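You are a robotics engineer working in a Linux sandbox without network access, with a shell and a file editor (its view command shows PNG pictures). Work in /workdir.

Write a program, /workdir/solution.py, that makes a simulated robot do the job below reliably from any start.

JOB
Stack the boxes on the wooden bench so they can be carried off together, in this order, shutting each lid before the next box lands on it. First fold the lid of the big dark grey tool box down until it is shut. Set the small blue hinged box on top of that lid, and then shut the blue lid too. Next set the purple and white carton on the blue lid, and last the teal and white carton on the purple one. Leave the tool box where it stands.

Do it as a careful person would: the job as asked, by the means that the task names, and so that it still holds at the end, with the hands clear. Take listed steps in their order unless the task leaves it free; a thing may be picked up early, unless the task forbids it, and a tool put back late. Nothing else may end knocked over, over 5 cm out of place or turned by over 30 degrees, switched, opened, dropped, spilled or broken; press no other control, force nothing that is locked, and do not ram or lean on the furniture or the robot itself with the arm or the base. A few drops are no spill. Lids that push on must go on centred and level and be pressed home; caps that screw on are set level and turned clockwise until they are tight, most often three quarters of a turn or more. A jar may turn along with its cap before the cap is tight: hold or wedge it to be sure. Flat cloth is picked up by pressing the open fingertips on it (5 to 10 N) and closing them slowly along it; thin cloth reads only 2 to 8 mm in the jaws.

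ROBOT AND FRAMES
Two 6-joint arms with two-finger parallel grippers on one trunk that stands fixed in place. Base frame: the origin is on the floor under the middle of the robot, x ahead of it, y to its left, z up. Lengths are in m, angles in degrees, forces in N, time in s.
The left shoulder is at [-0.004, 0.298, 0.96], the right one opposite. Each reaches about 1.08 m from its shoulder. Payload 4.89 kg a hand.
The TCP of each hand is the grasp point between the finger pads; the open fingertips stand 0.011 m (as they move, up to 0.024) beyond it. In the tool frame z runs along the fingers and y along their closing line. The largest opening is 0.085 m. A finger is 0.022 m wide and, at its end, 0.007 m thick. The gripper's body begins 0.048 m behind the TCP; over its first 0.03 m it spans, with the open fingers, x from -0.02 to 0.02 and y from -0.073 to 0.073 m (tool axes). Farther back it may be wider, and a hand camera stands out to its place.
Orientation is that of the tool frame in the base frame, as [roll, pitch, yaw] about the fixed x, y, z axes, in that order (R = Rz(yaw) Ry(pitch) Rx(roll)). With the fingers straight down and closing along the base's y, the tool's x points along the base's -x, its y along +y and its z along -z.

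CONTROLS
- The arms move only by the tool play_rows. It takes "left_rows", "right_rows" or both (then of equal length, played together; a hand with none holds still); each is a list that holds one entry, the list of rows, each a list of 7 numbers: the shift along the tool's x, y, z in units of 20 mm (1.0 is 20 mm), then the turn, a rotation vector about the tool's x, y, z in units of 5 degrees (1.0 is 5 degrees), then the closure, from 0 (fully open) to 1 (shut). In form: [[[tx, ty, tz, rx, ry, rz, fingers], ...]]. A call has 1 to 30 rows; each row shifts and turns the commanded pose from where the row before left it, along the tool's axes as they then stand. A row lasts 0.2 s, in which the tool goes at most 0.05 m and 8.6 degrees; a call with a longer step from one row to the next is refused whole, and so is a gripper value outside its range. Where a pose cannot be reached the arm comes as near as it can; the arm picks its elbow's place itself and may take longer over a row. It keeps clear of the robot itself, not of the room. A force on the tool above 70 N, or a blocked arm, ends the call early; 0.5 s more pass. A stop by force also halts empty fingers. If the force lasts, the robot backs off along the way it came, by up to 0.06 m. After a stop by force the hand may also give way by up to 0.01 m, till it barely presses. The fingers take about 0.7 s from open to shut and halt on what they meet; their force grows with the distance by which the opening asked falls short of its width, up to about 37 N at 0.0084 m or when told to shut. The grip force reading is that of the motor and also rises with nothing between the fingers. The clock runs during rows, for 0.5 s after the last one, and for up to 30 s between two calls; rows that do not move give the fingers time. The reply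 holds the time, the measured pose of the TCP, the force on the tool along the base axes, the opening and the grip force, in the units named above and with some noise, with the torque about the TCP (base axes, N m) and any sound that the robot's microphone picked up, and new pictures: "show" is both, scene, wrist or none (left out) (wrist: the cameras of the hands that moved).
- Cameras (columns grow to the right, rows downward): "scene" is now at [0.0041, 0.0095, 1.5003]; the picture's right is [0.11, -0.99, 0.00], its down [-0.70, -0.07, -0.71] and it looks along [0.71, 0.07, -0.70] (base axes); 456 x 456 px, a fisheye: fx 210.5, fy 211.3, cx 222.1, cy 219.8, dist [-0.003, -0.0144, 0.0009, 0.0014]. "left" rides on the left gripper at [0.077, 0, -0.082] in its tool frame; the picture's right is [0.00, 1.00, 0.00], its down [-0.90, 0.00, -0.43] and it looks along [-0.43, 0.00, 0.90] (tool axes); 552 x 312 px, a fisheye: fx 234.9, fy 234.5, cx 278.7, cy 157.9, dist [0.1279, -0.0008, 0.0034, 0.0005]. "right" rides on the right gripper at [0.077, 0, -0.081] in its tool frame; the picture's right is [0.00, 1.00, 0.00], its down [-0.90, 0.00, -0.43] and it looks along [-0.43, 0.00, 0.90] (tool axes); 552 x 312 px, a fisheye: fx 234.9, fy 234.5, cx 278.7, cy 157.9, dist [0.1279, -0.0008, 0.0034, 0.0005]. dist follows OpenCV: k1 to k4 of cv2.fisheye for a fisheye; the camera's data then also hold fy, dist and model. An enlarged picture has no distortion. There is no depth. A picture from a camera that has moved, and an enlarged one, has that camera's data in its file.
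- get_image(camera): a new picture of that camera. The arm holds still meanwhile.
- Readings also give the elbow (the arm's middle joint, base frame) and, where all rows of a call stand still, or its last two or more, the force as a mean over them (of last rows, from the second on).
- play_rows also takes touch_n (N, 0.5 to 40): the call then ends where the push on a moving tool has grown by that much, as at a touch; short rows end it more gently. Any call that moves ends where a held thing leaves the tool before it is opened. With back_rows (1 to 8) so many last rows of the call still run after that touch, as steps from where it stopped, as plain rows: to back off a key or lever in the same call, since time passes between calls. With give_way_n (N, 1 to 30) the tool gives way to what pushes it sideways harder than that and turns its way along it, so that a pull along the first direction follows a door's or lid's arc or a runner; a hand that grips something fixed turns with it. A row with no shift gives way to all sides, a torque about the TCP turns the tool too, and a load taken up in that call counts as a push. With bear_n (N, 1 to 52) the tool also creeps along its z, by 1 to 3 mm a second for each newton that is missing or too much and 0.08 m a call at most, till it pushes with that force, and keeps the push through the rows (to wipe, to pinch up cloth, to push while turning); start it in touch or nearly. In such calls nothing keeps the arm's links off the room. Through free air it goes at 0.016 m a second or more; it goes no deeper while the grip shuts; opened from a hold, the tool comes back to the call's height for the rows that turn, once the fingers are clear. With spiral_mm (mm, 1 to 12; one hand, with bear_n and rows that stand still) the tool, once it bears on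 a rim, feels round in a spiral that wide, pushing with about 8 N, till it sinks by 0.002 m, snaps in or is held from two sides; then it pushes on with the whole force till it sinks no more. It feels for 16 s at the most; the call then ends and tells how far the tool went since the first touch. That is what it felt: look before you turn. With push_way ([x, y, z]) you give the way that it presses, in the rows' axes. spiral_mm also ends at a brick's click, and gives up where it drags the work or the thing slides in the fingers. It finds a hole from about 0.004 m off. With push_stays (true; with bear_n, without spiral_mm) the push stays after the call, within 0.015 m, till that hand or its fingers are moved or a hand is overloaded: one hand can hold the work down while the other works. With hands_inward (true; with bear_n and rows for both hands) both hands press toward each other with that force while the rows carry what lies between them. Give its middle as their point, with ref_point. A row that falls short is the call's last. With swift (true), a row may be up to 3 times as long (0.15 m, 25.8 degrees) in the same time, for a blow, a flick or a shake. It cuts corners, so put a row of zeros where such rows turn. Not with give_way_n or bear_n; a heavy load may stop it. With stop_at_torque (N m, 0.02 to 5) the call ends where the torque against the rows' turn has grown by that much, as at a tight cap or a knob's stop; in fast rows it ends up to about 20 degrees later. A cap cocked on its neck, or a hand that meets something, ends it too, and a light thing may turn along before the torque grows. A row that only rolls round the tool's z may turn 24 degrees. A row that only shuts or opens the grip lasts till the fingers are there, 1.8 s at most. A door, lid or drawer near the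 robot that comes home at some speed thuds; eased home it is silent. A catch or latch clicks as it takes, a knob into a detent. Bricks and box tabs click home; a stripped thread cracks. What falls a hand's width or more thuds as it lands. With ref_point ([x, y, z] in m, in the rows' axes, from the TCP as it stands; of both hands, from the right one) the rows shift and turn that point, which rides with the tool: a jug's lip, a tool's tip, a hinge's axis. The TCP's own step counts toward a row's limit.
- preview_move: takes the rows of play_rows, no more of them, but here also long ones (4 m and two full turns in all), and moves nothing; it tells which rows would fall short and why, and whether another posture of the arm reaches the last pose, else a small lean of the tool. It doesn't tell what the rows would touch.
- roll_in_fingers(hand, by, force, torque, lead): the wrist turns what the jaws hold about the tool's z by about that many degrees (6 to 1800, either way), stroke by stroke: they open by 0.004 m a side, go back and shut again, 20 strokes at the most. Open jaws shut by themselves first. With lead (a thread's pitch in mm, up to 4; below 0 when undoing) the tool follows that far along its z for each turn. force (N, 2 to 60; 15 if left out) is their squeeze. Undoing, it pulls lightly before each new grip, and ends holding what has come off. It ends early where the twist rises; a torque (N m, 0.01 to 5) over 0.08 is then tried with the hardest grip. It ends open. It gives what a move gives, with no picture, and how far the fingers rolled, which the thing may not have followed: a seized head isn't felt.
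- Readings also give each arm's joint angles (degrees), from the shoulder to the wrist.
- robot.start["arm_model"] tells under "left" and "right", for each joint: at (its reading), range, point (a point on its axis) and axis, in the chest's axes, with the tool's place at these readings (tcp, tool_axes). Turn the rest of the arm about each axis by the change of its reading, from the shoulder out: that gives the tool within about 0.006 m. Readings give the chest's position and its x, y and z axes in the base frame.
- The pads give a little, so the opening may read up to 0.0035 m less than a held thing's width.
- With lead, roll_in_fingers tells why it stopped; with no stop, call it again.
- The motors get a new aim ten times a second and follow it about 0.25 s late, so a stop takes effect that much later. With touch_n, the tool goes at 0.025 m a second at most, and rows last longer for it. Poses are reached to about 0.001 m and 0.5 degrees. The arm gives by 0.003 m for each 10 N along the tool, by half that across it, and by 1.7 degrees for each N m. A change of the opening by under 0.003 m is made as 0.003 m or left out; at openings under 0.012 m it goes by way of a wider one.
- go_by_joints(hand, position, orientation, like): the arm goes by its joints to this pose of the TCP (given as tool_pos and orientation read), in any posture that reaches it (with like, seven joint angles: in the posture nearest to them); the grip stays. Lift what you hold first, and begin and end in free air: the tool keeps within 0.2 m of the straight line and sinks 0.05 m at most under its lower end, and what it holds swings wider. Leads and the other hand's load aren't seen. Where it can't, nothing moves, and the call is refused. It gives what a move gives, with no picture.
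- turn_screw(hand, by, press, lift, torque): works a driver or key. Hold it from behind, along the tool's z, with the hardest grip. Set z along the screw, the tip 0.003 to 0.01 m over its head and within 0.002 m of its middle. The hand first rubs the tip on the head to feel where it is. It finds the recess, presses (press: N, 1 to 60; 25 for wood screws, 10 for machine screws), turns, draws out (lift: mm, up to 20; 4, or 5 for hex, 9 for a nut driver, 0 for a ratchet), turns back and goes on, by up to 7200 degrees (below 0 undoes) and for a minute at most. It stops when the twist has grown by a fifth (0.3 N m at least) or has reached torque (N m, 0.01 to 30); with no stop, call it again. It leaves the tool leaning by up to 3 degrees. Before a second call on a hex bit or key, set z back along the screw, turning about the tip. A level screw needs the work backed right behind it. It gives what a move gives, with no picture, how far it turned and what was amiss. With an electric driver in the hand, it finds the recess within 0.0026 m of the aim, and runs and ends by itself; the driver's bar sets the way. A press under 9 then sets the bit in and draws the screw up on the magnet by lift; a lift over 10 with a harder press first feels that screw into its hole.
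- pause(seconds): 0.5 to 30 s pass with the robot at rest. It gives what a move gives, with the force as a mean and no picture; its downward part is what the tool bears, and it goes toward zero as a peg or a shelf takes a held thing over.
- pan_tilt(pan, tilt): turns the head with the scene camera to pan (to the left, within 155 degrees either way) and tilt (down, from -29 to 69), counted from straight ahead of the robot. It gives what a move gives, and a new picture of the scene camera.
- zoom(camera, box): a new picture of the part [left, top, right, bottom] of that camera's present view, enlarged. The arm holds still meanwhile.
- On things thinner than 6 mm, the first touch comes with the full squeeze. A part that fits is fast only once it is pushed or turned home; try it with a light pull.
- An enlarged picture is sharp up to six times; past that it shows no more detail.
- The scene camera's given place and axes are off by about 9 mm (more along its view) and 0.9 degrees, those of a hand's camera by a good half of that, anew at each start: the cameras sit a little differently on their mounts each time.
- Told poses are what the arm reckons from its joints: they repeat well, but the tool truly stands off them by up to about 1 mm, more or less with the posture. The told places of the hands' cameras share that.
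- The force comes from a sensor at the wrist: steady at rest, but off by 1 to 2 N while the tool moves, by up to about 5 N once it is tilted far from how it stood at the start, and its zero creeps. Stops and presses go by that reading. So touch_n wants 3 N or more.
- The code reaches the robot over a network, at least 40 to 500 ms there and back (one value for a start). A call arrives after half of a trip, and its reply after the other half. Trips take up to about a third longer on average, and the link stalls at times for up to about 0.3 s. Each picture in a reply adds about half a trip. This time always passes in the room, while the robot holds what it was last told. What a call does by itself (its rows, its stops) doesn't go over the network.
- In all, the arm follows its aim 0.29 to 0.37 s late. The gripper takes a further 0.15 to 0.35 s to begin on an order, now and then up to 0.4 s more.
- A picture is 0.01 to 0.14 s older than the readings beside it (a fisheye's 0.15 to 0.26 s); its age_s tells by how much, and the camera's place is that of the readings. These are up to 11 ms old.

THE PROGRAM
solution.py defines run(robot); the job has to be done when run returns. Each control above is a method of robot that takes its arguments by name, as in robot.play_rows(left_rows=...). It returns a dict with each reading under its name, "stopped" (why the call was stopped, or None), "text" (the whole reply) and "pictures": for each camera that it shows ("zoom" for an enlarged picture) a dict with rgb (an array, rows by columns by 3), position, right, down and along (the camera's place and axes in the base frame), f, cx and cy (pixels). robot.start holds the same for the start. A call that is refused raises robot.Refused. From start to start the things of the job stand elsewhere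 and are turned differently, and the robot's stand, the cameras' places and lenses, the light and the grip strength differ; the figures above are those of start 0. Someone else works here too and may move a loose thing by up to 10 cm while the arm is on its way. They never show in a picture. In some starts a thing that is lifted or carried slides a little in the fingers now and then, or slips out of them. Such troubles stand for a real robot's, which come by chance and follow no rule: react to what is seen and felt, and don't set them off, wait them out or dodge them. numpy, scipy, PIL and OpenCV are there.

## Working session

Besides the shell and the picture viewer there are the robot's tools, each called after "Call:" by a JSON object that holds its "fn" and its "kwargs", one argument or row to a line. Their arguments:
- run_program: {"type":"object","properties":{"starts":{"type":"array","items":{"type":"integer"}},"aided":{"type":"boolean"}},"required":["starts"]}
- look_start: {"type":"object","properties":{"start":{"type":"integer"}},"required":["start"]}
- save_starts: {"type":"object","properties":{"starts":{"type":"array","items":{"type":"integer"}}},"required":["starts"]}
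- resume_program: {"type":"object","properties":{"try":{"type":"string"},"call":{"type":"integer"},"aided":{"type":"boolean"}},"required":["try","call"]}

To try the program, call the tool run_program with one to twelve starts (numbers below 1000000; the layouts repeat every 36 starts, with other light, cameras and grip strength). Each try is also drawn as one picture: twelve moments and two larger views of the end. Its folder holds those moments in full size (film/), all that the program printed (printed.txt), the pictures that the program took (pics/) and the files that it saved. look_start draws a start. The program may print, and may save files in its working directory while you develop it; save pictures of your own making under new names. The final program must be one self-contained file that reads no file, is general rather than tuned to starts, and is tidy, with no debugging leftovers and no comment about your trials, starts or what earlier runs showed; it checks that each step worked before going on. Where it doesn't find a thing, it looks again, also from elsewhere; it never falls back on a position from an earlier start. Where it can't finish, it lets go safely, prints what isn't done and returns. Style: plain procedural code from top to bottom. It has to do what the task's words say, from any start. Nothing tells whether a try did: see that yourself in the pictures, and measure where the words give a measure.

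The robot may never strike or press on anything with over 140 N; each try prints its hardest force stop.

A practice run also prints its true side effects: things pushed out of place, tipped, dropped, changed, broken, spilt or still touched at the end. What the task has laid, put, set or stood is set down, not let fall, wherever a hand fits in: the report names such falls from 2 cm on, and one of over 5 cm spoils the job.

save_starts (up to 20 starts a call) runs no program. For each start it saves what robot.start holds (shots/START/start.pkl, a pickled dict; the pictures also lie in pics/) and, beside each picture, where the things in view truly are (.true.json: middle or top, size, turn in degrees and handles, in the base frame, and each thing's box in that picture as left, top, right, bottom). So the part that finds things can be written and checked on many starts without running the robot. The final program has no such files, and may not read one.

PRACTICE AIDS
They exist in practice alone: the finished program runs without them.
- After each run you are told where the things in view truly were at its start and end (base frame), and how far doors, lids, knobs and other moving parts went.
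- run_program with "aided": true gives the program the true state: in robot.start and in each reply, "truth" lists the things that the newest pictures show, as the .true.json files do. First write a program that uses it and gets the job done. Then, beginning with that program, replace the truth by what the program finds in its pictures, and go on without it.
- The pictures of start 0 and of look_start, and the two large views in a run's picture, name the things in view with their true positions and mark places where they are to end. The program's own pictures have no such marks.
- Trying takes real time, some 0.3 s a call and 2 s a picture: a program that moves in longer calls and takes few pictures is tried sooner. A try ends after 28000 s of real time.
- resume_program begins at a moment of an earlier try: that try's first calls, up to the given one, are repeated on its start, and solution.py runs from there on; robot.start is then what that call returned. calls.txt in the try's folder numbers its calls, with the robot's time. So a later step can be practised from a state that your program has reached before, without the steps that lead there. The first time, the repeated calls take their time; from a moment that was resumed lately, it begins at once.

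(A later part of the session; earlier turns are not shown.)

```bash
cd /workdir && ls && cat build.sh && wc -l src/*.py && cat src/10_head.py src/15_things.py src/20_arm.py src/30_move.py
```

```text
__pycache__
build.sh
dev
final.py
pics
runs
shots
solution.py
src
start0
#!/bin/sh
cd /workdir
cat src/*.py > final.py
if [ "$1" = final ]; then cp final.py solution.py; else cat final.py dev/hooks.py $1 > solution.py; fi
python3 -m py_compile solution.py && python3 -m pyflakes final.py 2>/dev/null
wc -l final.py
   96 src/10_head.py
   98 src/15_things.py
  122 src/20_arm.py
  112 src/30_move.py
  226 src/40_see.py
  140 src/45_find.py
  190 src/50_plan.py
  147 src/60_lids.py
  190 src/70_stack.py
 1321 total
"""Shut the tool box and stack the blue hinged box, the purple carton and the teal carton on it."""
import itertools

import numpy as np
import cv2
from scipy.ndimage import binary_fill_holes, map_coordinates
from scipy.optimize import least_squares, minimize
from scipy.spatial.transform import Rotation

UP = np.array([0.0, 0.0, 1.0])
SIDE = {'left': 1.0, 'right': -1.0}
BENCH_Z = 0.9

# Arm and hand (m).
SHOULDER = np.array([0.06, 0.42, 0.96])
UPPER_ARM, FOREARM, WRIST_SIDE, WRIST_LINK, HAND = 0.425, 0.392, 0.134, 0.1, 0.242
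OPEN = 0.085


class Unfinished(Exception):
    """A step of the job cannot be done."""


# ---------------------------------------------------------------- geometry

def turn(axis, degrees):
    """Rotation matrix about the x, y or z axis."""
    c, s = np.cos(np.radians(degrees)), np.sin(np.radians(degrees))
    return np.array({'x': [[1, 0, 0], [0, c, -s], [0, s, c]],
                     'y': [[c, 0, s], [0, 1, 0], [-s, 0, c]],
                     'z': [[c, -s, 0], [s, c, 0], [0, 0, 1]]}[axis])


def spin(vector):
    """Rotation matrix of a rotation vector."""
    return cv2.Rodrigues(np.array(vector, float))[0]


def unit(v):
    return np.array(v, float) / np.linalg.norm(v)


def pose(p, R=np.eye(3)):
    T = np.eye(4)
    T[:3, :3], T[:3, 3] = R, p
    return T


def inverse(T):
    return pose(-T[:3, :3].T @ T[:3, 3], T[:3, :3].T)


def apply(T, points):
    return np.asarray(points, float) @ T[:3, :3].T + T[:3, 3]


def shifted(T, shift):
    return pose(T[:3, 3] + shift, T[:3, :3])


def backed(T, distance):
    """The tool pose drawn back along its fingers."""
    return shifted(T, -distance * T[:3, 2])


def yaw_of(T):
    return np.degrees(np.arctan2(T[1, 0], T[0, 0]))


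def wrap(degrees):
    return (degrees + 180) % 360 - 180


def difference(A, B):
    """Distance (m) and angle (degrees) between two poses."""
    cosine = (np.trace(A[:3, :3].T @ B[:3, :3]) - 1) / 2
    return np.linalg.norm(A[:3, 3] - B[:3, 3]), np.degrees(np.arccos(np.clip(cosine, -1, 1)))


def pointing(heading=0.0, lean=0.0, roll=0.0):
    """Tool axes: fingers down, leant toward the heading, then rolled about themselves."""
    return turn('z', heading) @ turn('y', 180 - lean) @ turn('z', roll)


def between(A, B, step, degrees=7.5):
    """Evenly spaced poses after A up to B."""
    distance, angle = difference(A, B)
    n = max(1, int(np.ceil(max(distance / step, angle / degrees))))
    vector = Rotation.from_matrix(A[:3, :3].T @ B[:3, :3]).as_rotvec()
    return [pose(A[:3, 3] + (B[:3, 3] - A[:3, 3]) * k / n, A[:3, :3] @ spin(vector * k / n))
            for k in range(1, n + 1)]


def through(poses, step, degrees=7.5):
    return [T for A, B in zip(poses, poses[1:]) for T in between(A, B, step, degrees)]



# ---------------------------------------------------------------- the things
# A thing's frame lies in the middle of its foot with z up. A box has its hinge toward +x,
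# a carton its length along x and its white stripe toward -y.

TOOL_BOX, BLUE_BOX, PURPLE, TEAL = 'tool box', 'blue box', 'purple carton', 'teal carton'
ORDER = [TOOL_BOX, BLUE_BOX, PURPLE, TEAL]
SIZE = {TOOL_BOX: (0.104, 0.2, 0.123), BLUE_BOX: (0.069, 0.105, 0.043),
        PURPLE: (0.045, 0.03, 0.045), TEAL: (0.045, 0.03, 0.045)}      # half x, half y, height
HINGE = {TOOL_BOX: (0.106, 0, 0.124), BLUE_BOX: (0.071, 0, 0.045)}
LID_DEPTH = {TOOL_BOX: 0.055, BLUE_BOX: 0.03}
TAPER = {TOOL_BOX: 0.008, BLUE_BOX: 0.004}
LID_OPEN = 105.0
HANDLE = (0.011, 0.085, 0.019)
STRIPE = 0.017


def lid_frame(name, angle):
    """The lid's frame on its hinge: it reaches along -x, and its top faces +z."""
    return pose(HINGE[name], turn('y', angle))


def top_of(name):
    """Height of the flat top of a shut box or a carton."""
    return HINGE[name][2] + LID_DEPTH[name] if name in HINGE else SIZE[name][2]


def ring(half_x, half_y, z, radius=0.0):
    """Points round a level rectangle with rounded corners."""
    return np.array([[sx * (half_x - radius + radius * np.cos(a)), sy * (half_y - radius + radius * np.sin(a)), z]
                     for sx in (1, -1) for sy in (1, -1) for a in np.radians([0, 30, 60, 90] if radius else [0])])


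def solids(name, angle=0.0):
    """The thing's convex parts as point sets in its own frame, the lid last."""
    x, y, z = SIZE[name]
    if name not in HINGE:
        return [np.vstack([ring(x, y, 0), ring(x, y, z)])]
    taper, depth, corner = TAPER[name], LID_DEPTH[name], 0.018
    body = np.vstack([ring(x - taper, y - taper, 0, corner), ring(x, y, z, corner)])
    lid = np.vstack([ring(x, y, 0, corner), ring(x, y, depth - 0.008, corner), ring(x - 0.006, y - 0.006, depth, corner)])
    return [body, apply(lid_frame(name, angle), lid - [HINGE[name][0], 0, 0])]


def block(T, low, high):
    """An obstacle: the box from corner low to corner high in the frame T."""
    low, high = np.array(low, float), np.array(high, float)
    return inverse(T @ pose((low + high) / 2)), (high - low) / 2


def furniture(foot):
    """The bench, the green chest on its right with its foot that far ahead, and the shelf on the left."""
    return [block(np.eye(4), [foot - 0.39, -1.0, 0.5], [1.6, 1.5, BENCH_Z]),
            block(np.eye(4), [foot - 0.04, -0.9, 0], [1.6, 0, 1.275]),
            block(np.eye(4), [foot + 0.075, 0, 1.08], [1.6, 1.5, 1.45])]


def bench_edge(blocks):
    """How far ahead the bench, the first of the blocks, begins."""
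    into, half = blocks[0]
    return -into[0, 3] - half[0]


def blocks_of(name, T, angle=0.0):
    """The thing as obstacles, its body first."""
    x, y, z = SIZE[name]
    found = [block(T, [-x, -y, 0], [x, y, z])]
    if name in HINGE:
        lid, middle, depth = T @ lid_frame(name, angle), -HINGE[name][0], LID_DEPTH[name]
        found.append(block(lid, [middle - x - 0.008, -y, 0], [0, y, depth]))
        if name == TOOL_BOX:
            found.append(block(lid, [middle - HANDLE[0], -HANDLE[1], depth],
                               [middle + HANDLE[0], HANDLE[1], depth + HANDLE[2]]))
    return found


def skin(name, angle=0.0):
    """Points over the thing's surface in its own frame, as balls of no size."""
    points = []
    for into, half in blocks_of(name, np.eye(4), angle):
        lines = [np.linspace(-h, h, int(h / 0.018) + 2) for h in half]
        points.append(apply(inverse(into), np.stack(np.meshgrid(*lines), axis=-1).reshape(-1, 3)))
    points = np.vstack(points)
    return np.column_stack([points, np.zeros(len(points))])


def standing(x, y, yaw, z=BENCH_Z):
    return pose([x, y, z], turn('z', yaw))


def obstacles(state, but=()):
    """The furniture and the things, as far as they have been seen."""
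    blocks = list(state['furniture'])
    for name, T in state['at'].items():
        if name not in but:
            blocks += blocks_of(name, T, state['lid'].get(name, 0.0))
    return blocks

# ---------------------------------------------------------------- arm model

def arm_frames(hand, q):
    """Tool pose and link points for joint angles in degrees."""
    s = SIDE[hand]
    heading, upper, lower = np.radians([-s * q[0], q[1], q[1] + q[2]])
    pitch, swing, roll = np.radians([q[3] - q[1] - q[2], q[4], s * q[5]])
    ahead = np.array([np.cos(heading), np.sin(heading), 0])
    left = np.array([-ahead[1], ahead[0], 0])
    shoulder = SHOULDER * [1, s, 1]
    elbow = shoulder + UPPER_ARM * (np.sin(upper) * ahead + np.cos(upper) * UP)
    wrist1 = elbow + FOREARM * (np.sin(lower) * ahead + np.cos(lower) * UP)
    link = np.cos(pitch) * ahead + np.sin(pitch) * UP
    wrist2 = wrist1 - s * WRIST_SIDE * left
    wrist3 = wrist2 + WRIST_LINK * link
    across = np.sin(pitch) * ahead - np.cos(pitch) * UP
    z = np.sin(swing) * across - s * np.cos(swing) * left
    third = np.sin(swing) * left + s * np.cos(swing) * across
    x = -np.cos(roll) * link - np.sin(roll) * third
    tool = pose(wrist3 + HAND * z, np.column_stack([x, np.cross(z, x), z]))
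    return tool, (elbow, wrist1, wrist2, wrist3, link, z, s * left)


def joints_for(hand, T, least_bend=16.0):
    """Joint angles for a tool pose with the elbow up, or None where it is out of easy reach."""
    s = SIDE[hand]
    z = T[:3, 2]
    wrist = T[:3, 3] - HAND * z - SHOULDER * [1, s, 1]
    radius = np.hypot(wrist[0], wrist[1])
    if radius < 0.2:
        return None
    heading = np.arctan2(wrist[1], wrist[0]) + s * np.arcsin(WRIST_SIDE / radius)
    c, n = np.cos(heading), np.sin(heading)
    z_ahead, z_left = c * z[0] + n * z[1], c * z[1] - n * z[0]
    pitch = np.arctan2(z_ahead, -z[2])
    link = np.array([c * np.cos(pitch), n * np.cos(pitch), np.sin(pitch)])
    wrist = wrist - WRIST_LINK * link
    out, high = c * wrist[0] + n * wrist[1], wrist[2]
    cosine = (out ** 2 + high ** 2 - UPPER_ARM ** 2 - FOREARM ** 2) / (2 * UPPER_ARM * FOREARM)
    if not -0.85 < cosine < np.cos(np.radians(least_bend)) or abs(z_left) > 0.9:
        return None
    bend = np.arccos(cosine)
    upper = np.arctan2(out, high) - np.arctan2(FOREARM * np.sin(bend), UPPER_ARM + FOREARM * cosine)
    roll = s * np.arctan2(-link @ T[:3, 1], -link @ T[:3, 0])
    q = np.degrees([-s * heading, upper, bend, pitch + upper + bend, np.arccos(-s * z_left), roll])
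    return q if abs(q[5]) < 170 and q[3] < 265 else None


def tip_ahead(width):
    """How far the fingertips stand beyond the TCP at this opening."""
    sine = width / 2 / 0.057 - 0.087
    return 0.011 + 0.057 * (np.sqrt(1 - sine ** 2) - 0.7524)


def finger_balls(width):
    """Balls (x, y, z, radius in the tool frame) that cover the two pads."""
    tip = tip_ahead(width)
    return np.array([[x, s * (width / 2 + r), tip - back, r]
                     for s in (1, -1) for x in (-0.007, 0.007)
                     for back, r in ((0.004, 0.004), (0.017, 0.005), (0.03, 0.007))])


def body_balls(width):
    """Balls that cover the finger links, the gripper's body and its camera."""
    links = [[x, s * (width / 2 + 0.012), tip_ahead(width) - 0.047, 0.012]
             for s in (1, -1) for x in (-0.008, 0.008)]
    span = 0.028 + 0.33 * width
    palm = [[0, y * span, -0.066, 0.021] for y in (-1, -0.5, 0, 0.5, 1)]
    knuckles = [[0, s * 0.045, -0.092, 0.022] for s in (1, -1)]
    trunk = [[0, 0, z, 0.042] for z in (-0.112, -0.14, -0.17, -0.2)]
    camera = [[0.083, 0, -0.095, 0.024], [0.06, 0, -0.125, 0.016]]
    return np.array(links + palm + knuckles + trunk + camera)


def arm_balls(elbow, wrist1, wrist2, wrist3, link, z, outward):
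    """Balls that cover the forearm and the wrist."""
    balls = [[*(elbow + (wrist1 - elbow) * k), 0.054] for k in (0.2, 0.35, 0.5, 0.65, 0.8)]
    balls += [[*p, 0.062] for p in (wrist1 + 0.02 * outward, wrist1 - 0.04 * outward, wrist2 - 0.025 * link,
                                    wrist2 + 0.03 * link, wrist3, wrist3 - 0.025 * z)]
    return np.array(balls + [[*elbow, 0.07]])


def gaps(balls, obstacle):
    """The distance from each ball to a block."""
    into, half = obstacle
    outside = np.abs(apply(into, balls[:, :3])) - half
    return np.linalg.norm(np.maximum(outside, 0), axis=1) + np.minimum(outside.max(axis=1), 0) - balls[:, 3]


def gap(balls, blocks):
    """The smallest distance from the balls to the blocks."""
    return min((gaps(balls, obstacle).min(initial=1.0) for obstacle in blocks), default=1.0)


def swept(balls, poses):
    """The balls, given in a moving frame, at each of its poses."""
    return np.vstack([np.column_stack([apply(T, balls[:, :3]), balls[:, 3]]) for T in poses])


def joints_along(hand, poses):
    """Joint angles for each pose, or None where the arm cannot follow them."""
    joints = []
    for T in poses:
        q = joints_for(hand, T)
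        if q is None or (joints and np.abs(q - joints[-1]).max() > 90):
            return None
        joints.append(q)
    return joints


def arm_gap(hand, joints, width, blocks, touched=()):
    """The smallest gap to the blocks at these joint angles. The pads may meet the touched blocks."""
    poses, links = zip(*(arm_frames(hand, q) for q in joints))
    rest_of_arm = np.vstack([swept(body_balls(width), poses)] + [arm_balls(*points) for points in links])
    return min(gap(swept(finger_balls(width), poses), blocks), gap(rest_of_arm, [*blocks, *touched]))


def clearance(hand, poses, width, blocks, touched=()):
    """The smallest gap along the tool poses, or -1 out of reach."""
    joints = joints_along(hand, poses)
    return arm_gap(hand, joints, width, blocks, touched) if joints else -1.0

# ---------------------------------------------------------------- moving

def measured(state, hand):
    reply = state['reply']
    R = Rotation.from_euler('xyz', reply[hand + '_orientation'], degrees=True).as_matrix()
    return pose(reply[hand + '_tool_pos'], R)


def opening(state, hand):
    return state['reply'][hand + '_grip_width']


def force(state, hand):
    return np.array(state['reply'][hand + '_ft_force'])


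def play(state, hand, poses, widths=None, **options):
    """Play one row for each pose. Returns why the move was stopped, or None."""
    widths = np.broadcast_to(state['width'][hand] if widths is None else widths, len(poses))
    for first in range(0, len(poses), 30):
        rows, A = [], state['aim'][hand]
        for B, width in zip(poses[first:first + 30], widths[first:first + 30]):
            step = inverse(A) @ B
            vector = Rotation.from_matrix(step[:3, :3]).as_rotvec(degrees=True)
            closure = np.clip(1 - width / OPEN, 0, 1)
            rows.append([float(v) for v in (*(step[:3, 3] / 0.02), *(vector / 5), closure)])
            A, state['width'][hand] = B, float(width)
        reply = state['reply'] = state['robot'].play_rows(**{hand + '_rows': [rows]}, **options)
        state['heard'] += ' '.join(line for line in reply['text'].split('\n') if line.startswith('heard'))
        state['aim'][hand] = measured(state, hand) if reply['stopped'] else A
        if reply['stopped']:
            return reply['stopped']
    return None


def slide(state, hand, *goals, step=0.02, **options):
    """Move in straight lines through the goals."""
    return play(state, hand, through([state['aim'][hand], *goals], step), **options)


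def rest(state, hand, width=None, rows=3):
    """Hold still, with the fingers going to the width; the force reading is then a mean."""
    return play(state, hand, [state['aim'][hand]] * rows, width)


def settle(state, hand):
    """In free air, take up any difference between the aim and where the tool stands."""
    aim, now = state['aim'][hand], measured(state, hand)
    distance, angle = difference(aim, now)
    if distance > 0.002 or angle > 1.0:
        state['aim'][hand] = now
        slide(state, hand, aim)


def joint_path(hand, corners):
    """Joint angles along straight lines through the corners, a short step of the tool apart."""
    joints = [corners[0]]
    for a, b in zip(corners, corners[1:]):
        distance = difference(arm_frames(hand, a)[0], arm_frames(hand, b)[0])[0]
        joints += list(np.linspace(a, b, int(max(np.abs(b - a).max() / 5, distance / 0.035)) + 2)[1:])
    return joints


def find_path(hand, a, b, width, blocks):
    """Joint angles that take the empty hand clear of the blocks from a to b, or None."""
    wanted = min(0.035, arm_gap(hand, [a, b], width, blocks) - 0.002)
    chance = np.random.default_rng(0)
    for attempt in range(300):
        draw = min(1.0, 0.2 + attempt / 40)
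        shares = [chance.random()] if attempt % 2 else [0.25 * chance.random(), 1 - 0.25 * chance.random()]
        vias = [arm_frames(hand, a + (b - a) * share + draw * chance.normal([0, -22, 12, -5, 0, 0], [10, 12, 15, 15, 8, 0]))[0]
                for share in shares if attempt]
        corners = [a, *(joints_for(hand, T) for T in vias), b]
        if all(q is not None for q in corners):
            joints = joint_path(hand, corners)
            if arm_gap(hand, joints, width, blocks) >= wanted:
                return joints
    return None


def travel(state, hand, goal, width=OPEN):
    """Take the empty hand to the goal, round all that is known to stand in the room, and slowly near it.

    The fingers go to the width before they set out if it is narrower, else on arrival.
    """
    narrow, blocks = min(width, state['width'][hand]), obstacles(state)
    start, end = np.delete(state['reply'][hand + '_joint angles'], 2), joints_for(hand, goal)
    path = None if end is None else find_path(hand, start, end, narrow, blocks)
    if path is None:
        raise Unfinished('the %s hand finds no clear way' % hand)
    rows = [state['aim'][hand]] * (4 if narrow < state['width'][hand] else 1)
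    for a, b in zip(path, path[1:]):
        step = np.clip(0.7 * arm_gap(hand, [a, b], narrow, blocks), 0.01, 0.045)
        rows += between(rows[-1], arm_frames(hand, b)[0], step, min(8.2, 300 * step))
    waits = 4 if narrow < width else 0
    stopped = play(state, hand, rows + [goal] * waits, [narrow] * len(rows) + [width] * waits)
    if stopped:
        raise Unfinished('the %s hand was stopped on its way (%s)' % (hand, stopped))
    settle(state, hand)


def park(state, hand):
    """Put the hand aside, out of the other arm's way and out of the head camera's view of the bench."""
    home = pose([0.42, 0.66 * SIDE[hand], 1.36], pointing())
    if difference(state['aim'][hand], home)[0] > 0.01:
        travel(state, hand, home)


def use(state, hand):
    """Make room for this hand."""
    park(state, 'left' if hand == 'right' else 'right')
```

```bash
cd /workdir && cat src/40_see.py src/45_find.py
```

```text
# ---------------------------------------------------------------- seeing

HUES = {BLUE_BOX: (205, 241, 0.27), PURPLE: (246, 310, 0.15), TEAL: (150, 197, 0.15), 'chest': (80, 148, 0.3)}
BENCH_GRID = np.array([[x, y, BENCH_Z + 0.01] for x in np.arange(0.55, 1.2, 0.008) for y in np.arange(-0.85, 0.85, 0.008)])


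def camera_pose(picture):
    return pose(picture['position'], np.column_stack([picture['right'], picture['down'], picture['along']]))


def look(state, camera, points):
    """An enlarged view round the points, by the head's camera ('scene') or that of a hand."""
    lens = state['lens'][camera]
    if camera == 'scene':
        eye = camera_pose(lens)
    else:
        rest(state, camera, rows=1)
        eye = measured(state, camera) @ state['seat'][camera]
    seen = apply(inverse(eye), points)
    aside = np.linalg.norm(seen[:, :2], axis=1, keepdims=True) + 1e-9
    angle = np.arctan2(aside, seen[:, 2:])
    pixels = [lens['cx'], lens['cy']] + lens['f'] * angle * (1 + lens['dist'][0] * angle ** 2) * seen[:, :2] / aside
    size = np.array(lens['rgb'].shape[1::-1])
    side = np.clip(np.ptp(pixels, axis=0).max() + 16, 90, size.min())
    corner = np.clip((pixels.min(axis=0) + pixels.max(axis=0) - side) / 2, 0, size - side)
    box = [int(v) for v in (*corner, *(corner + side))]
    picture = state['robot'].zoom(camera=camera, box=box)['pictures']['zoom']
    rgb = cv2.GaussianBlur(picture['rgb'], (0, 0), 0.8)
    return {'rgb': rgb, 'hsv': cv2.cvtColor(rgb.astype(np.float32) / 255, cv2.COLOR_RGB2HSV),
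            'eye': camera_pose(picture) @ state['correction'][camera],
            'f': picture['f'], 'middle': np.array([picture['cx'], picture['cy']]),
            'fingers': [] if camera == 'scene' else finger_solids(measured(state, camera), opening(state, camera))}


def finger_solids(tool, width):
    """Convex parts that enclose the gripper as the hand's camera sees it."""
    tip, parts = tip_ahead(width), [np.vstack([ring(0.022, 0.07, -0.048), ring(0.038, 0.07, -0.08)])]
    for s in (1, -1):
        for near, far, half, inner, outer in ((tip - 0.04, tip, 0.011, 0, 0.008), (-0.05, tip - 0.011, 0.009, 0, 0.016),
                                              (-0.05, tip - 0.036, 0.02, -0.006, 0.03)):
            parts.append([[x, s * (width / 2 + y), z] for x in (-half, half) for y in (inner, outer) for z in (near, far)])
        parts.append(parts[-1] + [[x, s * y, -0.055] for x in (-0.02, 0.02) for y in (0.01, 0.073)])
    return [apply(tool, points) for points in parts]


def project(view, points):
    seen = (points - view['eye'][:3, 3]) @ view['eye'][:3, :3]
    return seen[:, :2] / np.maximum(seen[:, 2:], 0.01) * view['f'] + view['middle']


def on_plane(view, pixels, z):
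    """Where the lines of sight through the pixels meet the level plane at height z."""
    eye = view['eye']
    rays = (np.array(pixels, float) - view['middle']) / view['f'] @ eye[:3, :2].T + eye[:3, 2]
    return eye[:3, 3] + rays * (z - eye[2, 3]) / np.minimum(rays[..., 2:], -0.01)


def paint(view, parts):
    """The filled outline of convex parts, 255 inside."""
    canvas = np.zeros(view['rgb'].shape[:2], np.uint8)
    for points in parts:
        corners = (np.clip(project(view, points), -2e4, 2e4) * 16).astype(np.int32)
        cv2.fillConvexPoly(canvas, cv2.convexHull(corners), 255, cv2.LINE_AA, 4)
    return canvas


def morph(image, operation, size):
    size = int(size) // 2 * 2 + 1
    return cv2.morphologyEx(image.astype(np.uint8) if image.dtype == bool else image, operation, np.ones((size, size)))


def coloured(view, name):
    """The pixels that have the thing's colour."""
    hue, saturation, value = cv2.split(view['hsv'])
    if name == TOOL_BOX:
        return (value < 0.45 * np.percentile(value, 85)) & ((saturation < 0.33) | (saturation * value < 0.04))
    low, high, least = HUES[name]
    return binary_fill_holes((hue > low) & (hue < high) & (saturation > least) & (saturation * value > 0.035))


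def sight_gap(eye, points, blocks):
    """How near the lines of sight from the eye to the points come to the blocks."""
    along = np.vstack([points + (eye - points) * k for k in np.linspace(0.04, 0.9, 16)])
    return gap(np.column_stack([along, np.zeros(len(along))]), blocks)


def covered(state, view, names):
    """The pixels that the fingers and these things take up."""
    parts = [apply(state['at'][name], points) for name in names for points in solids(name, state['lid'].get(name, 0))]
    return morph(paint(view, parts + view['fingers']), cv2.MORPH_DILATE, 7) > 0


def fit(view, mask, hidden, parts, place, starts, steps, stripe=None):
    """The values for which place(values) puts the parts best on the mask.

    Also returns how well they fit (0 to 1) and what share of them is in sight.
    A stripe is a patch on the parts that is white instead.
    """
    weights = np.where(mask, 0.7, np.where(hidden, -0.02, -0.3)).astype(np.float32)
    layers = [(parts, weights)]
    if stripe is not None:
        blue = view['rgb'][..., 2].astype(np.float32)
        round_it = (morph(mask, cv2.MORPH_DILATE, 51) > morph(mask, cv2.MORPH_DILATE, 11)) & ~hidden
        whiter = np.clip(blue / np.percentile(blue[round_it], 70) - 1, -0.2, 0.2) if round_it.any() else 0 * blue
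        layers.append(([stripe], np.where(mask, -0.3, np.where(hidden, 0, whiter)).astype(np.float32) - weights))

    def cost(values):
        T, total = place(values), 0.0
        for group, worth in layers:
            canvas = paint(view, [apply(T, points) for points in group])
            x, y, w, h = cv2.boundingRect(canvas)
            total -= np.vdot(worth[y:y + h, x:x + w], canvas[y:y + h, x:x + w].astype(np.float32))
        return float(total)

    def improve(values, scale, rounds):
        simplex = np.vstack([values, values + np.diag(steps) * scale])
        return minimize(cost, values, method='Nelder-Mead', options={'initial_simplex': simplex, 'maxfev': rounds}).x

    tries = [improve(np.array(start, float), 1.0, 80) for start in sorted(starts, key=cost)[:8]]
    best = improve(improve(min(tries, key=cost), 0.5, 130), -0.2, 100)
    placed = [apply(place(best), points) for points in parts]
    inside = paint(view, placed) > 127
    shown = inside & (mask | ~hidden)
    if stripe is None:
        hits = (inside & mask).sum()
    else:
        hits = (shown & (morph(mask, cv2.MORPH_CLOSE, 0.2 * np.sqrt(inside.sum()) + 1) > 0)
                | shown & (paint(view, [apply(place(best), stripe)]) > 127)).sum()
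    astray = (mask & ~inside & (morph(inside, cv2.MORPH_DILATE, 41) > 0)).sum()
    corners = project(view, np.vstack(placed))
    framed = ((corners > 0) & (corners < mask.shape[::-1])).all(axis=1).mean()
    return best, hits / max(1, shown.sum() + astray), framed * shown.sum() / max(1, inside.sum())


def fit_thing(state, view, name, mask, place, starts, steps):
    """Fit the thing's shape, allowing for what stands in front of it."""
    x, y, z = SIZE[name]
    parts = solids(name, state['lid'].get(name, 0))[:1 if name == TOOL_BOX else 2]
    corners = apply(place(np.array(starts[0], float)), np.vstack([ring(x, y, 0.4 * z), ring(x, y, z)]))
    before = [other for other, T in state['at'].items() if other != name
              and sight_gap(view['eye'][:3, 3], corners, blocks_of(other, T, state['lid'].get(other, 0))) < 0.002]
    stripe = None if name in HINGE else ring(x, STRIPE / 2, z) + [0, STRIPE / 2 - y, 0]
    return fit(view, mask, covered(state, view, before), parts, place, starts, steps, stripe)


def levels(state, name, point=None, margin=0.0):
    """Heights of what the thing may stand on; with a point, only of those under it."""
    heights = [BENCH_Z]
    for other in ORDER[:ORDER.index(name)]:
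        if other in state['at'] and not state['lid'].get(other, 0):
            T = state['at'][other]
            if point is None or np.all(np.abs(apply(inverse(T), point)[:2]) < np.add(SIZE[other][:2], margin)):
                heights.append(T[2, 3] + top_of(other))
    return heights


def search(state, view, name):
    """The best pose for the thing in this view, how well it fits and what share of it is in sight."""
    mask = coloured(view, name)
    if name == TOOL_BOX:
        mask &= ~covered(state, view, [])
    solid = morph(mask, cv2.MORPH_OPEN, 9 if name == TOOL_BOX else 3)
    count, labels, stats, middles = cv2.connectedComponentsWithStats(morph(solid, cv2.MORPH_CLOSE, 0 if name in HINGE else 25))
    best = (None, 0.0, 0.0)
    for label in 1 + np.argsort(-stats[1:, cv2.CC_STAT_AREA])[:3]:
        for z in levels(state, name):
            middle = on_plane(view, middles[label], z + 0.7 * SIZE[name][2])
            pixel = np.linalg.norm(middle - view['eye'][:3, 3]) / view['f']
            if (stats[label, cv2.CC_STAT_AREA] * pixel ** 2 < 0.5 * SIZE[name][0] * SIZE[name][1]
                    or not 0.52 < middle[0] < 1.2 or abs(middle[1]) > 0.9 or z not in levels(state, name, middle, 0.03)):
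                continue
            starts = [[*middle[:2], yaw] for yaw in ((0, -15, 15) if name == TOOL_BOX else range(0, 360, 15))]
            if name == BLUE_BOX and state['lid'][name]:
                starts = [[*standing(*start)[:2] @ [-0.04, 0, 0, 1], start[2]] for start in starts]
            if name in state['at']:
                starts.append([*state['at'][name][:2, 3], yaw_of(state['at'][name])])
            near = mask & (morph(labels == label, cv2.MORPH_DILATE, 0.06 / pixel) > 0)
            values, quality, seen = fit_thing(state, view, name, near, lambda v: standing(*v, z), starts, [0.012, 0.012, 10])
            if quality * min(1, seen + 0.4) > best[1] * min(1, best[2] + 0.4):
                best = (standing(*values, z), quality, seen)
    return best


def map_clutter(state, view):
    """Note where this view shows tools and the like on the bench, and where it shows none."""
    _, saturation, value = cv2.split(view['hsv'])
    tools = morph((value < 0.36 * np.percentile(value, 85)) | (saturation > 0.56), cv2.MORPH_OPEN, 3)
    known = morph(covered(state, view, state['at']), cv2.MORPH_DILATE, 9) > 0
    u, v = np.round(project(view, BENCH_GRID)).astype(int).T
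    cells = np.flatnonzero((u >= 0) & (v >= 0) & (u < tools.shape[1]) & (v < tools.shape[0]))
    cells = cells[~known[v[cells], u[cells]]]
    state['clutter'][cells] = tools[v[cells], u[cells]]
    for name, T in state['at'].items():
        shade = 0.008 + 0.3 * SIZE[name][2]
        state['clutter'][np.all(np.abs(apply(inverse(T), BENCH_GRID)) < np.add(SIZE[name], shade), axis=1)] = 0


def calibrate(state, hand):
    """Correct the place of the hand's camera by the outline of its open fingers against the wall."""
    edge = np.array([point for y in (0.0427, -0.0427) for point in
                     [[-0.0107, y, z] for z in (0.001, -0.006, -0.013)] + [[x, y, 0.011] for x in (-0.004, 0, 0.004)]
                     + [[0.0088, y * k, 0.011] for k in (1.05, 1.08, 1.12)]])
    spread = np.array([0.003, 0.003, 0.006, 0.005, 0.005, 0.005])
    for lean, z in ((65, 1.45), (80, 1.5)):
        travel(state, hand, pose([0.55, 0.55 * SIDE[hand], z], pointing(0, lean)))
        view = look(state, hand, apply(state['aim'][hand], edge * [1, 1.35, 1]))
        points = apply(measured(state, hand), edge)
        grey = view['rgb'].mean(axis=2)
        u, v = project(view, points).mean(axis=0).astype(int)
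        dark = (grey < 0.62 * np.median(grey[v - 40:v + 40, u - 60:u + 60])).astype(np.uint8)
        outside = cv2.distanceTransform(1 - dark, cv2.DIST_L2, 0) - cv2.distanceTransform(dark, cv2.DIST_L2, 0)
        outside = cv2.GaussianBlur(outside, (0, 0), 1.0).astype(float)

        def correction(values):
            return pose((values * spread)[:3], spin((values * spread)[3:]))

        def misses(values):
            pixels = project(dict(view, eye=view['eye'] @ correction(values)), points)
            return np.append(map_coordinates(outside, pixels.T[::-1], order=1, mode='nearest') / 0.7, values)

        result = least_squares(misses, np.zeros(6), loss='soft_l1', f_scale=2)
        if np.abs(result.fun[:len(edge)]).max() < 3:
            state['correction'][hand] = correction(result.x)
            return


# ---------------------------------------------------------------- finding things

def region(x0, x1, y0, y1, z0=BENCH_Z, z1=BENCH_Z + 0.1):
    return np.array([[x, y, z] for x in (x0, x1) for y in (y0, y1) for z in (z0, z1)])


def head_views(state):
    """The bench from the head, in three parts, with the hands aside."""
    for hand in SIDE:
        park(state, hand)
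    return [look(state, 'scene', points) for points in
            (region(0.58, 1.0, -0.3, 0.42, z1=1.05), region(0.56, 1.1, 0.1, 0.8), region(0.58, 1.05, -0.75, -0.1))]


def spot(state, views, name):
    """Note where the views show the thing. Returns whether they do."""
    T, quality, seen = max((search(state, view, name) for view in views), key=lambda found: found[1] * min(1, found[2] + 0.4))
    if quality > 0.6:
        state['at'][name] = T
    return quality > 0.6


def viewpoints(state, hand, points, distance, blocks):
    """Tool poses from which the hand's camera sees the points, the best first, each from another side."""
    target = points.mean(axis=0)
    ahead = np.degrees(np.arctan2(target[1] - SIDE[hand] * SHOULDER[1], target[0]))
    sight, options = unit([-0.2, 0, 1]), []
    for heading, lean, roll, far in itertools.product((0, -35, 35, -70, 70), (0, 15, 30, 45), range(-135, 181, 45),
                                                      (0, 0.05, 0.11, 0.18)):
        R = pointing(ahead + heading, lean, roll)
        eye = target - R @ sight * (distance + far)
        tool = pose(eye - R @ state['seat'][hand][:3, 3], R)
        if (lean or not heading) and joints_for(hand, tool, 25.0) is not None:
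            slant = np.degrees(np.arccos(-(R @ sight)[2]))
            screened = 0.01 - min(0.01, sight_gap(eye, points, blocks))
            options.append((abs(slant - 22) + abs(roll) / 25 + 180 * far + 3000 * screened, eye, tool))
    used = []
    for _, eye, tool in sorted(options, key=lambda option: option[0]):
        if all(np.linalg.norm(eye - other) > 0.3 * distance for other in used) \
                and clearance(hand, [tool], OPEN, obstacles(state)) > 0.03:
            used.append(eye)
            yield tool


def inspect(state, hand, name):
    """Measure the thing by the hand's camera, near where it was last seen. Returns whether it is there."""
    x, y, z = SIZE[name]
    use(state, hand)
    for attempt in range(3):
        T = state['at'][name]
        height = z if name == TOOL_BOX else top_of(name) if not state['lid'].get(name, 0) else 0.09
        distance = 0.13 + 1.25 * max(x, y) + 0.07 * attempt * (name not in HINGE)
        choices = list(itertools.islice(viewpoints(state, hand, apply(T, ring(x, y, height)), distance,
                                                   obstacles(state, [name])), attempt + 1))
        if not choices:
            return False
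        travel(state, hand, choices[-1])
        wide = 0.06 + 0.06 * attempt
        view = look(state, hand, apply(T, np.vstack([ring(x + wide, y + wide, 0), ring(x + wide, y + wide, height)])))
        found, quality, seen = search(state, view, name)
        if quality > 0.6:
            state['at'][name] = found
        if quality > 0.78 and seen > 0.6:
            for other in (PURPLE, TEAL):
                if other != name and (other not in state['at'] or state['at'][other][2, 3] == BENCH_Z):
                    found, quality, seen = search(state, view, other)
                    if quality > 0.78 and (seen > 0.8 or other not in state['at']):
                        state['at'][other] = found
            map_clutter(state, view)
            return True
    return False


def nearer_hand(state, name):
    return 'right' if name in state['at'] and state['at'][name][1, 3] < state['at'][TOOL_BOX][1, 3] - 0.1 else 'left'


def searching_views(state, name):
    """Views in which to look for a thing: from the head, round the tool box, and over the whole bench."""
    yield head_views(state)
    for place in ((0.2, 0.16), (0.05, 0.4), (0.2, -0.12), (0, -0.42), (-0.12, 0)) if TOOL_BOX in state['at'] else ():
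        hand, T = 'left' if place[1] >= 0 else 'right', state['at'][TOOL_BOX] @ pose([*place, 0])
        use(state, hand)
        for tool in itertools.islice(viewpoints(state, hand, apply(T, ring(0.03, 0.03, 0.045)), 0.36, obstacles(state)), 2):
            travel(state, hand, tool)
            yield [look(state, hand, apply(T, ring(0.2, 0.2, 0)))]
    for hand, side in SIDE.items():
        use(state, hand)
        travel(state, hand, pose([0.5, 0.25 * side, 1.4], pointing(0, 50)))
        yield [look(state, hand, region(0.6, 1.1, -0.3 * side, 0.7 * side))]


def find(state, hand, name):
    """Measure the thing, looking for it all over the bench if need be."""
    if name in state['at'] and inspect(state, hand, name):
        return
    state['at'].pop(name, None)
    for views in searching_views(state, name):
        if spot(state, views, name) and inspect(state, nearer_hand(state, name), name):
            return
        state['at'].pop(name, None)
    raise Unfinished('the %s is not to be found' % name)


def find_furniture(state):
    """Measure the foot of the green chest, which tells how far back the furniture stands."""
    for y in (-0.45, -0.55):
        travel(state, 'right', pose([0.62, y, 1.32], pointing(0, 25)))
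        view = look(state, 'right', region(0.88, 1.1, -0.7, -0.15))
        green = on_plane(view, np.argwhere(morph(coloured(view, 'chest'), cv2.MORPH_OPEN, 3))[:, ::-1], BENCH_Z)
        foot = green[np.all(np.abs(green[:, :2] - [1.0, -0.42]) < [0.15, 0.3], axis=1), 0]
        if len(foot) > 300:
            state['furniture'] = furniture(np.percentile(foot, 1))
            return


def survey(state):
    """Calibrate the cameras and note where the furniture and the things stand."""
    state['lens']['scene'] = state['robot'].pan_tilt(pan=0, tilt=33)['pictures']['scene']
    for hand in SIDE:
        calibrate(state, hand)
    find_furniture(state)
    views = head_views(state)
    spot(state, views, TOOL_BOX)
    find(state, 'left', TOOL_BOX)

    # The tool box is now known exactly, and tells how far the head's camera is off.
    starts = [[x, y, 0] for x in (0, -0.04, 0.04) for y in (0, -0.03, 0.03)]
    shift, quality, _ = fit_thing(state, views[0], TOOL_BOX, coloured(views[0], TOOL_BOX),
                                  lambda v: shifted(state['at'][TOOL_BOX], v), starts, [0.01, 0.01, 0.01])
    if quality > 0.75:
        state['correction']['scene'] = state['correction']['scene'] @ pose(-shift @ views[0]['eye'][:3, :3])
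        views = [dict(view, eye=shifted(view['eye'], -shift)) for view in views]
    for name in ORDER[1:]:
        if name not in state['at']:
            spot(state, views, name)
    for view in views:
        map_clutter(state, view)
```

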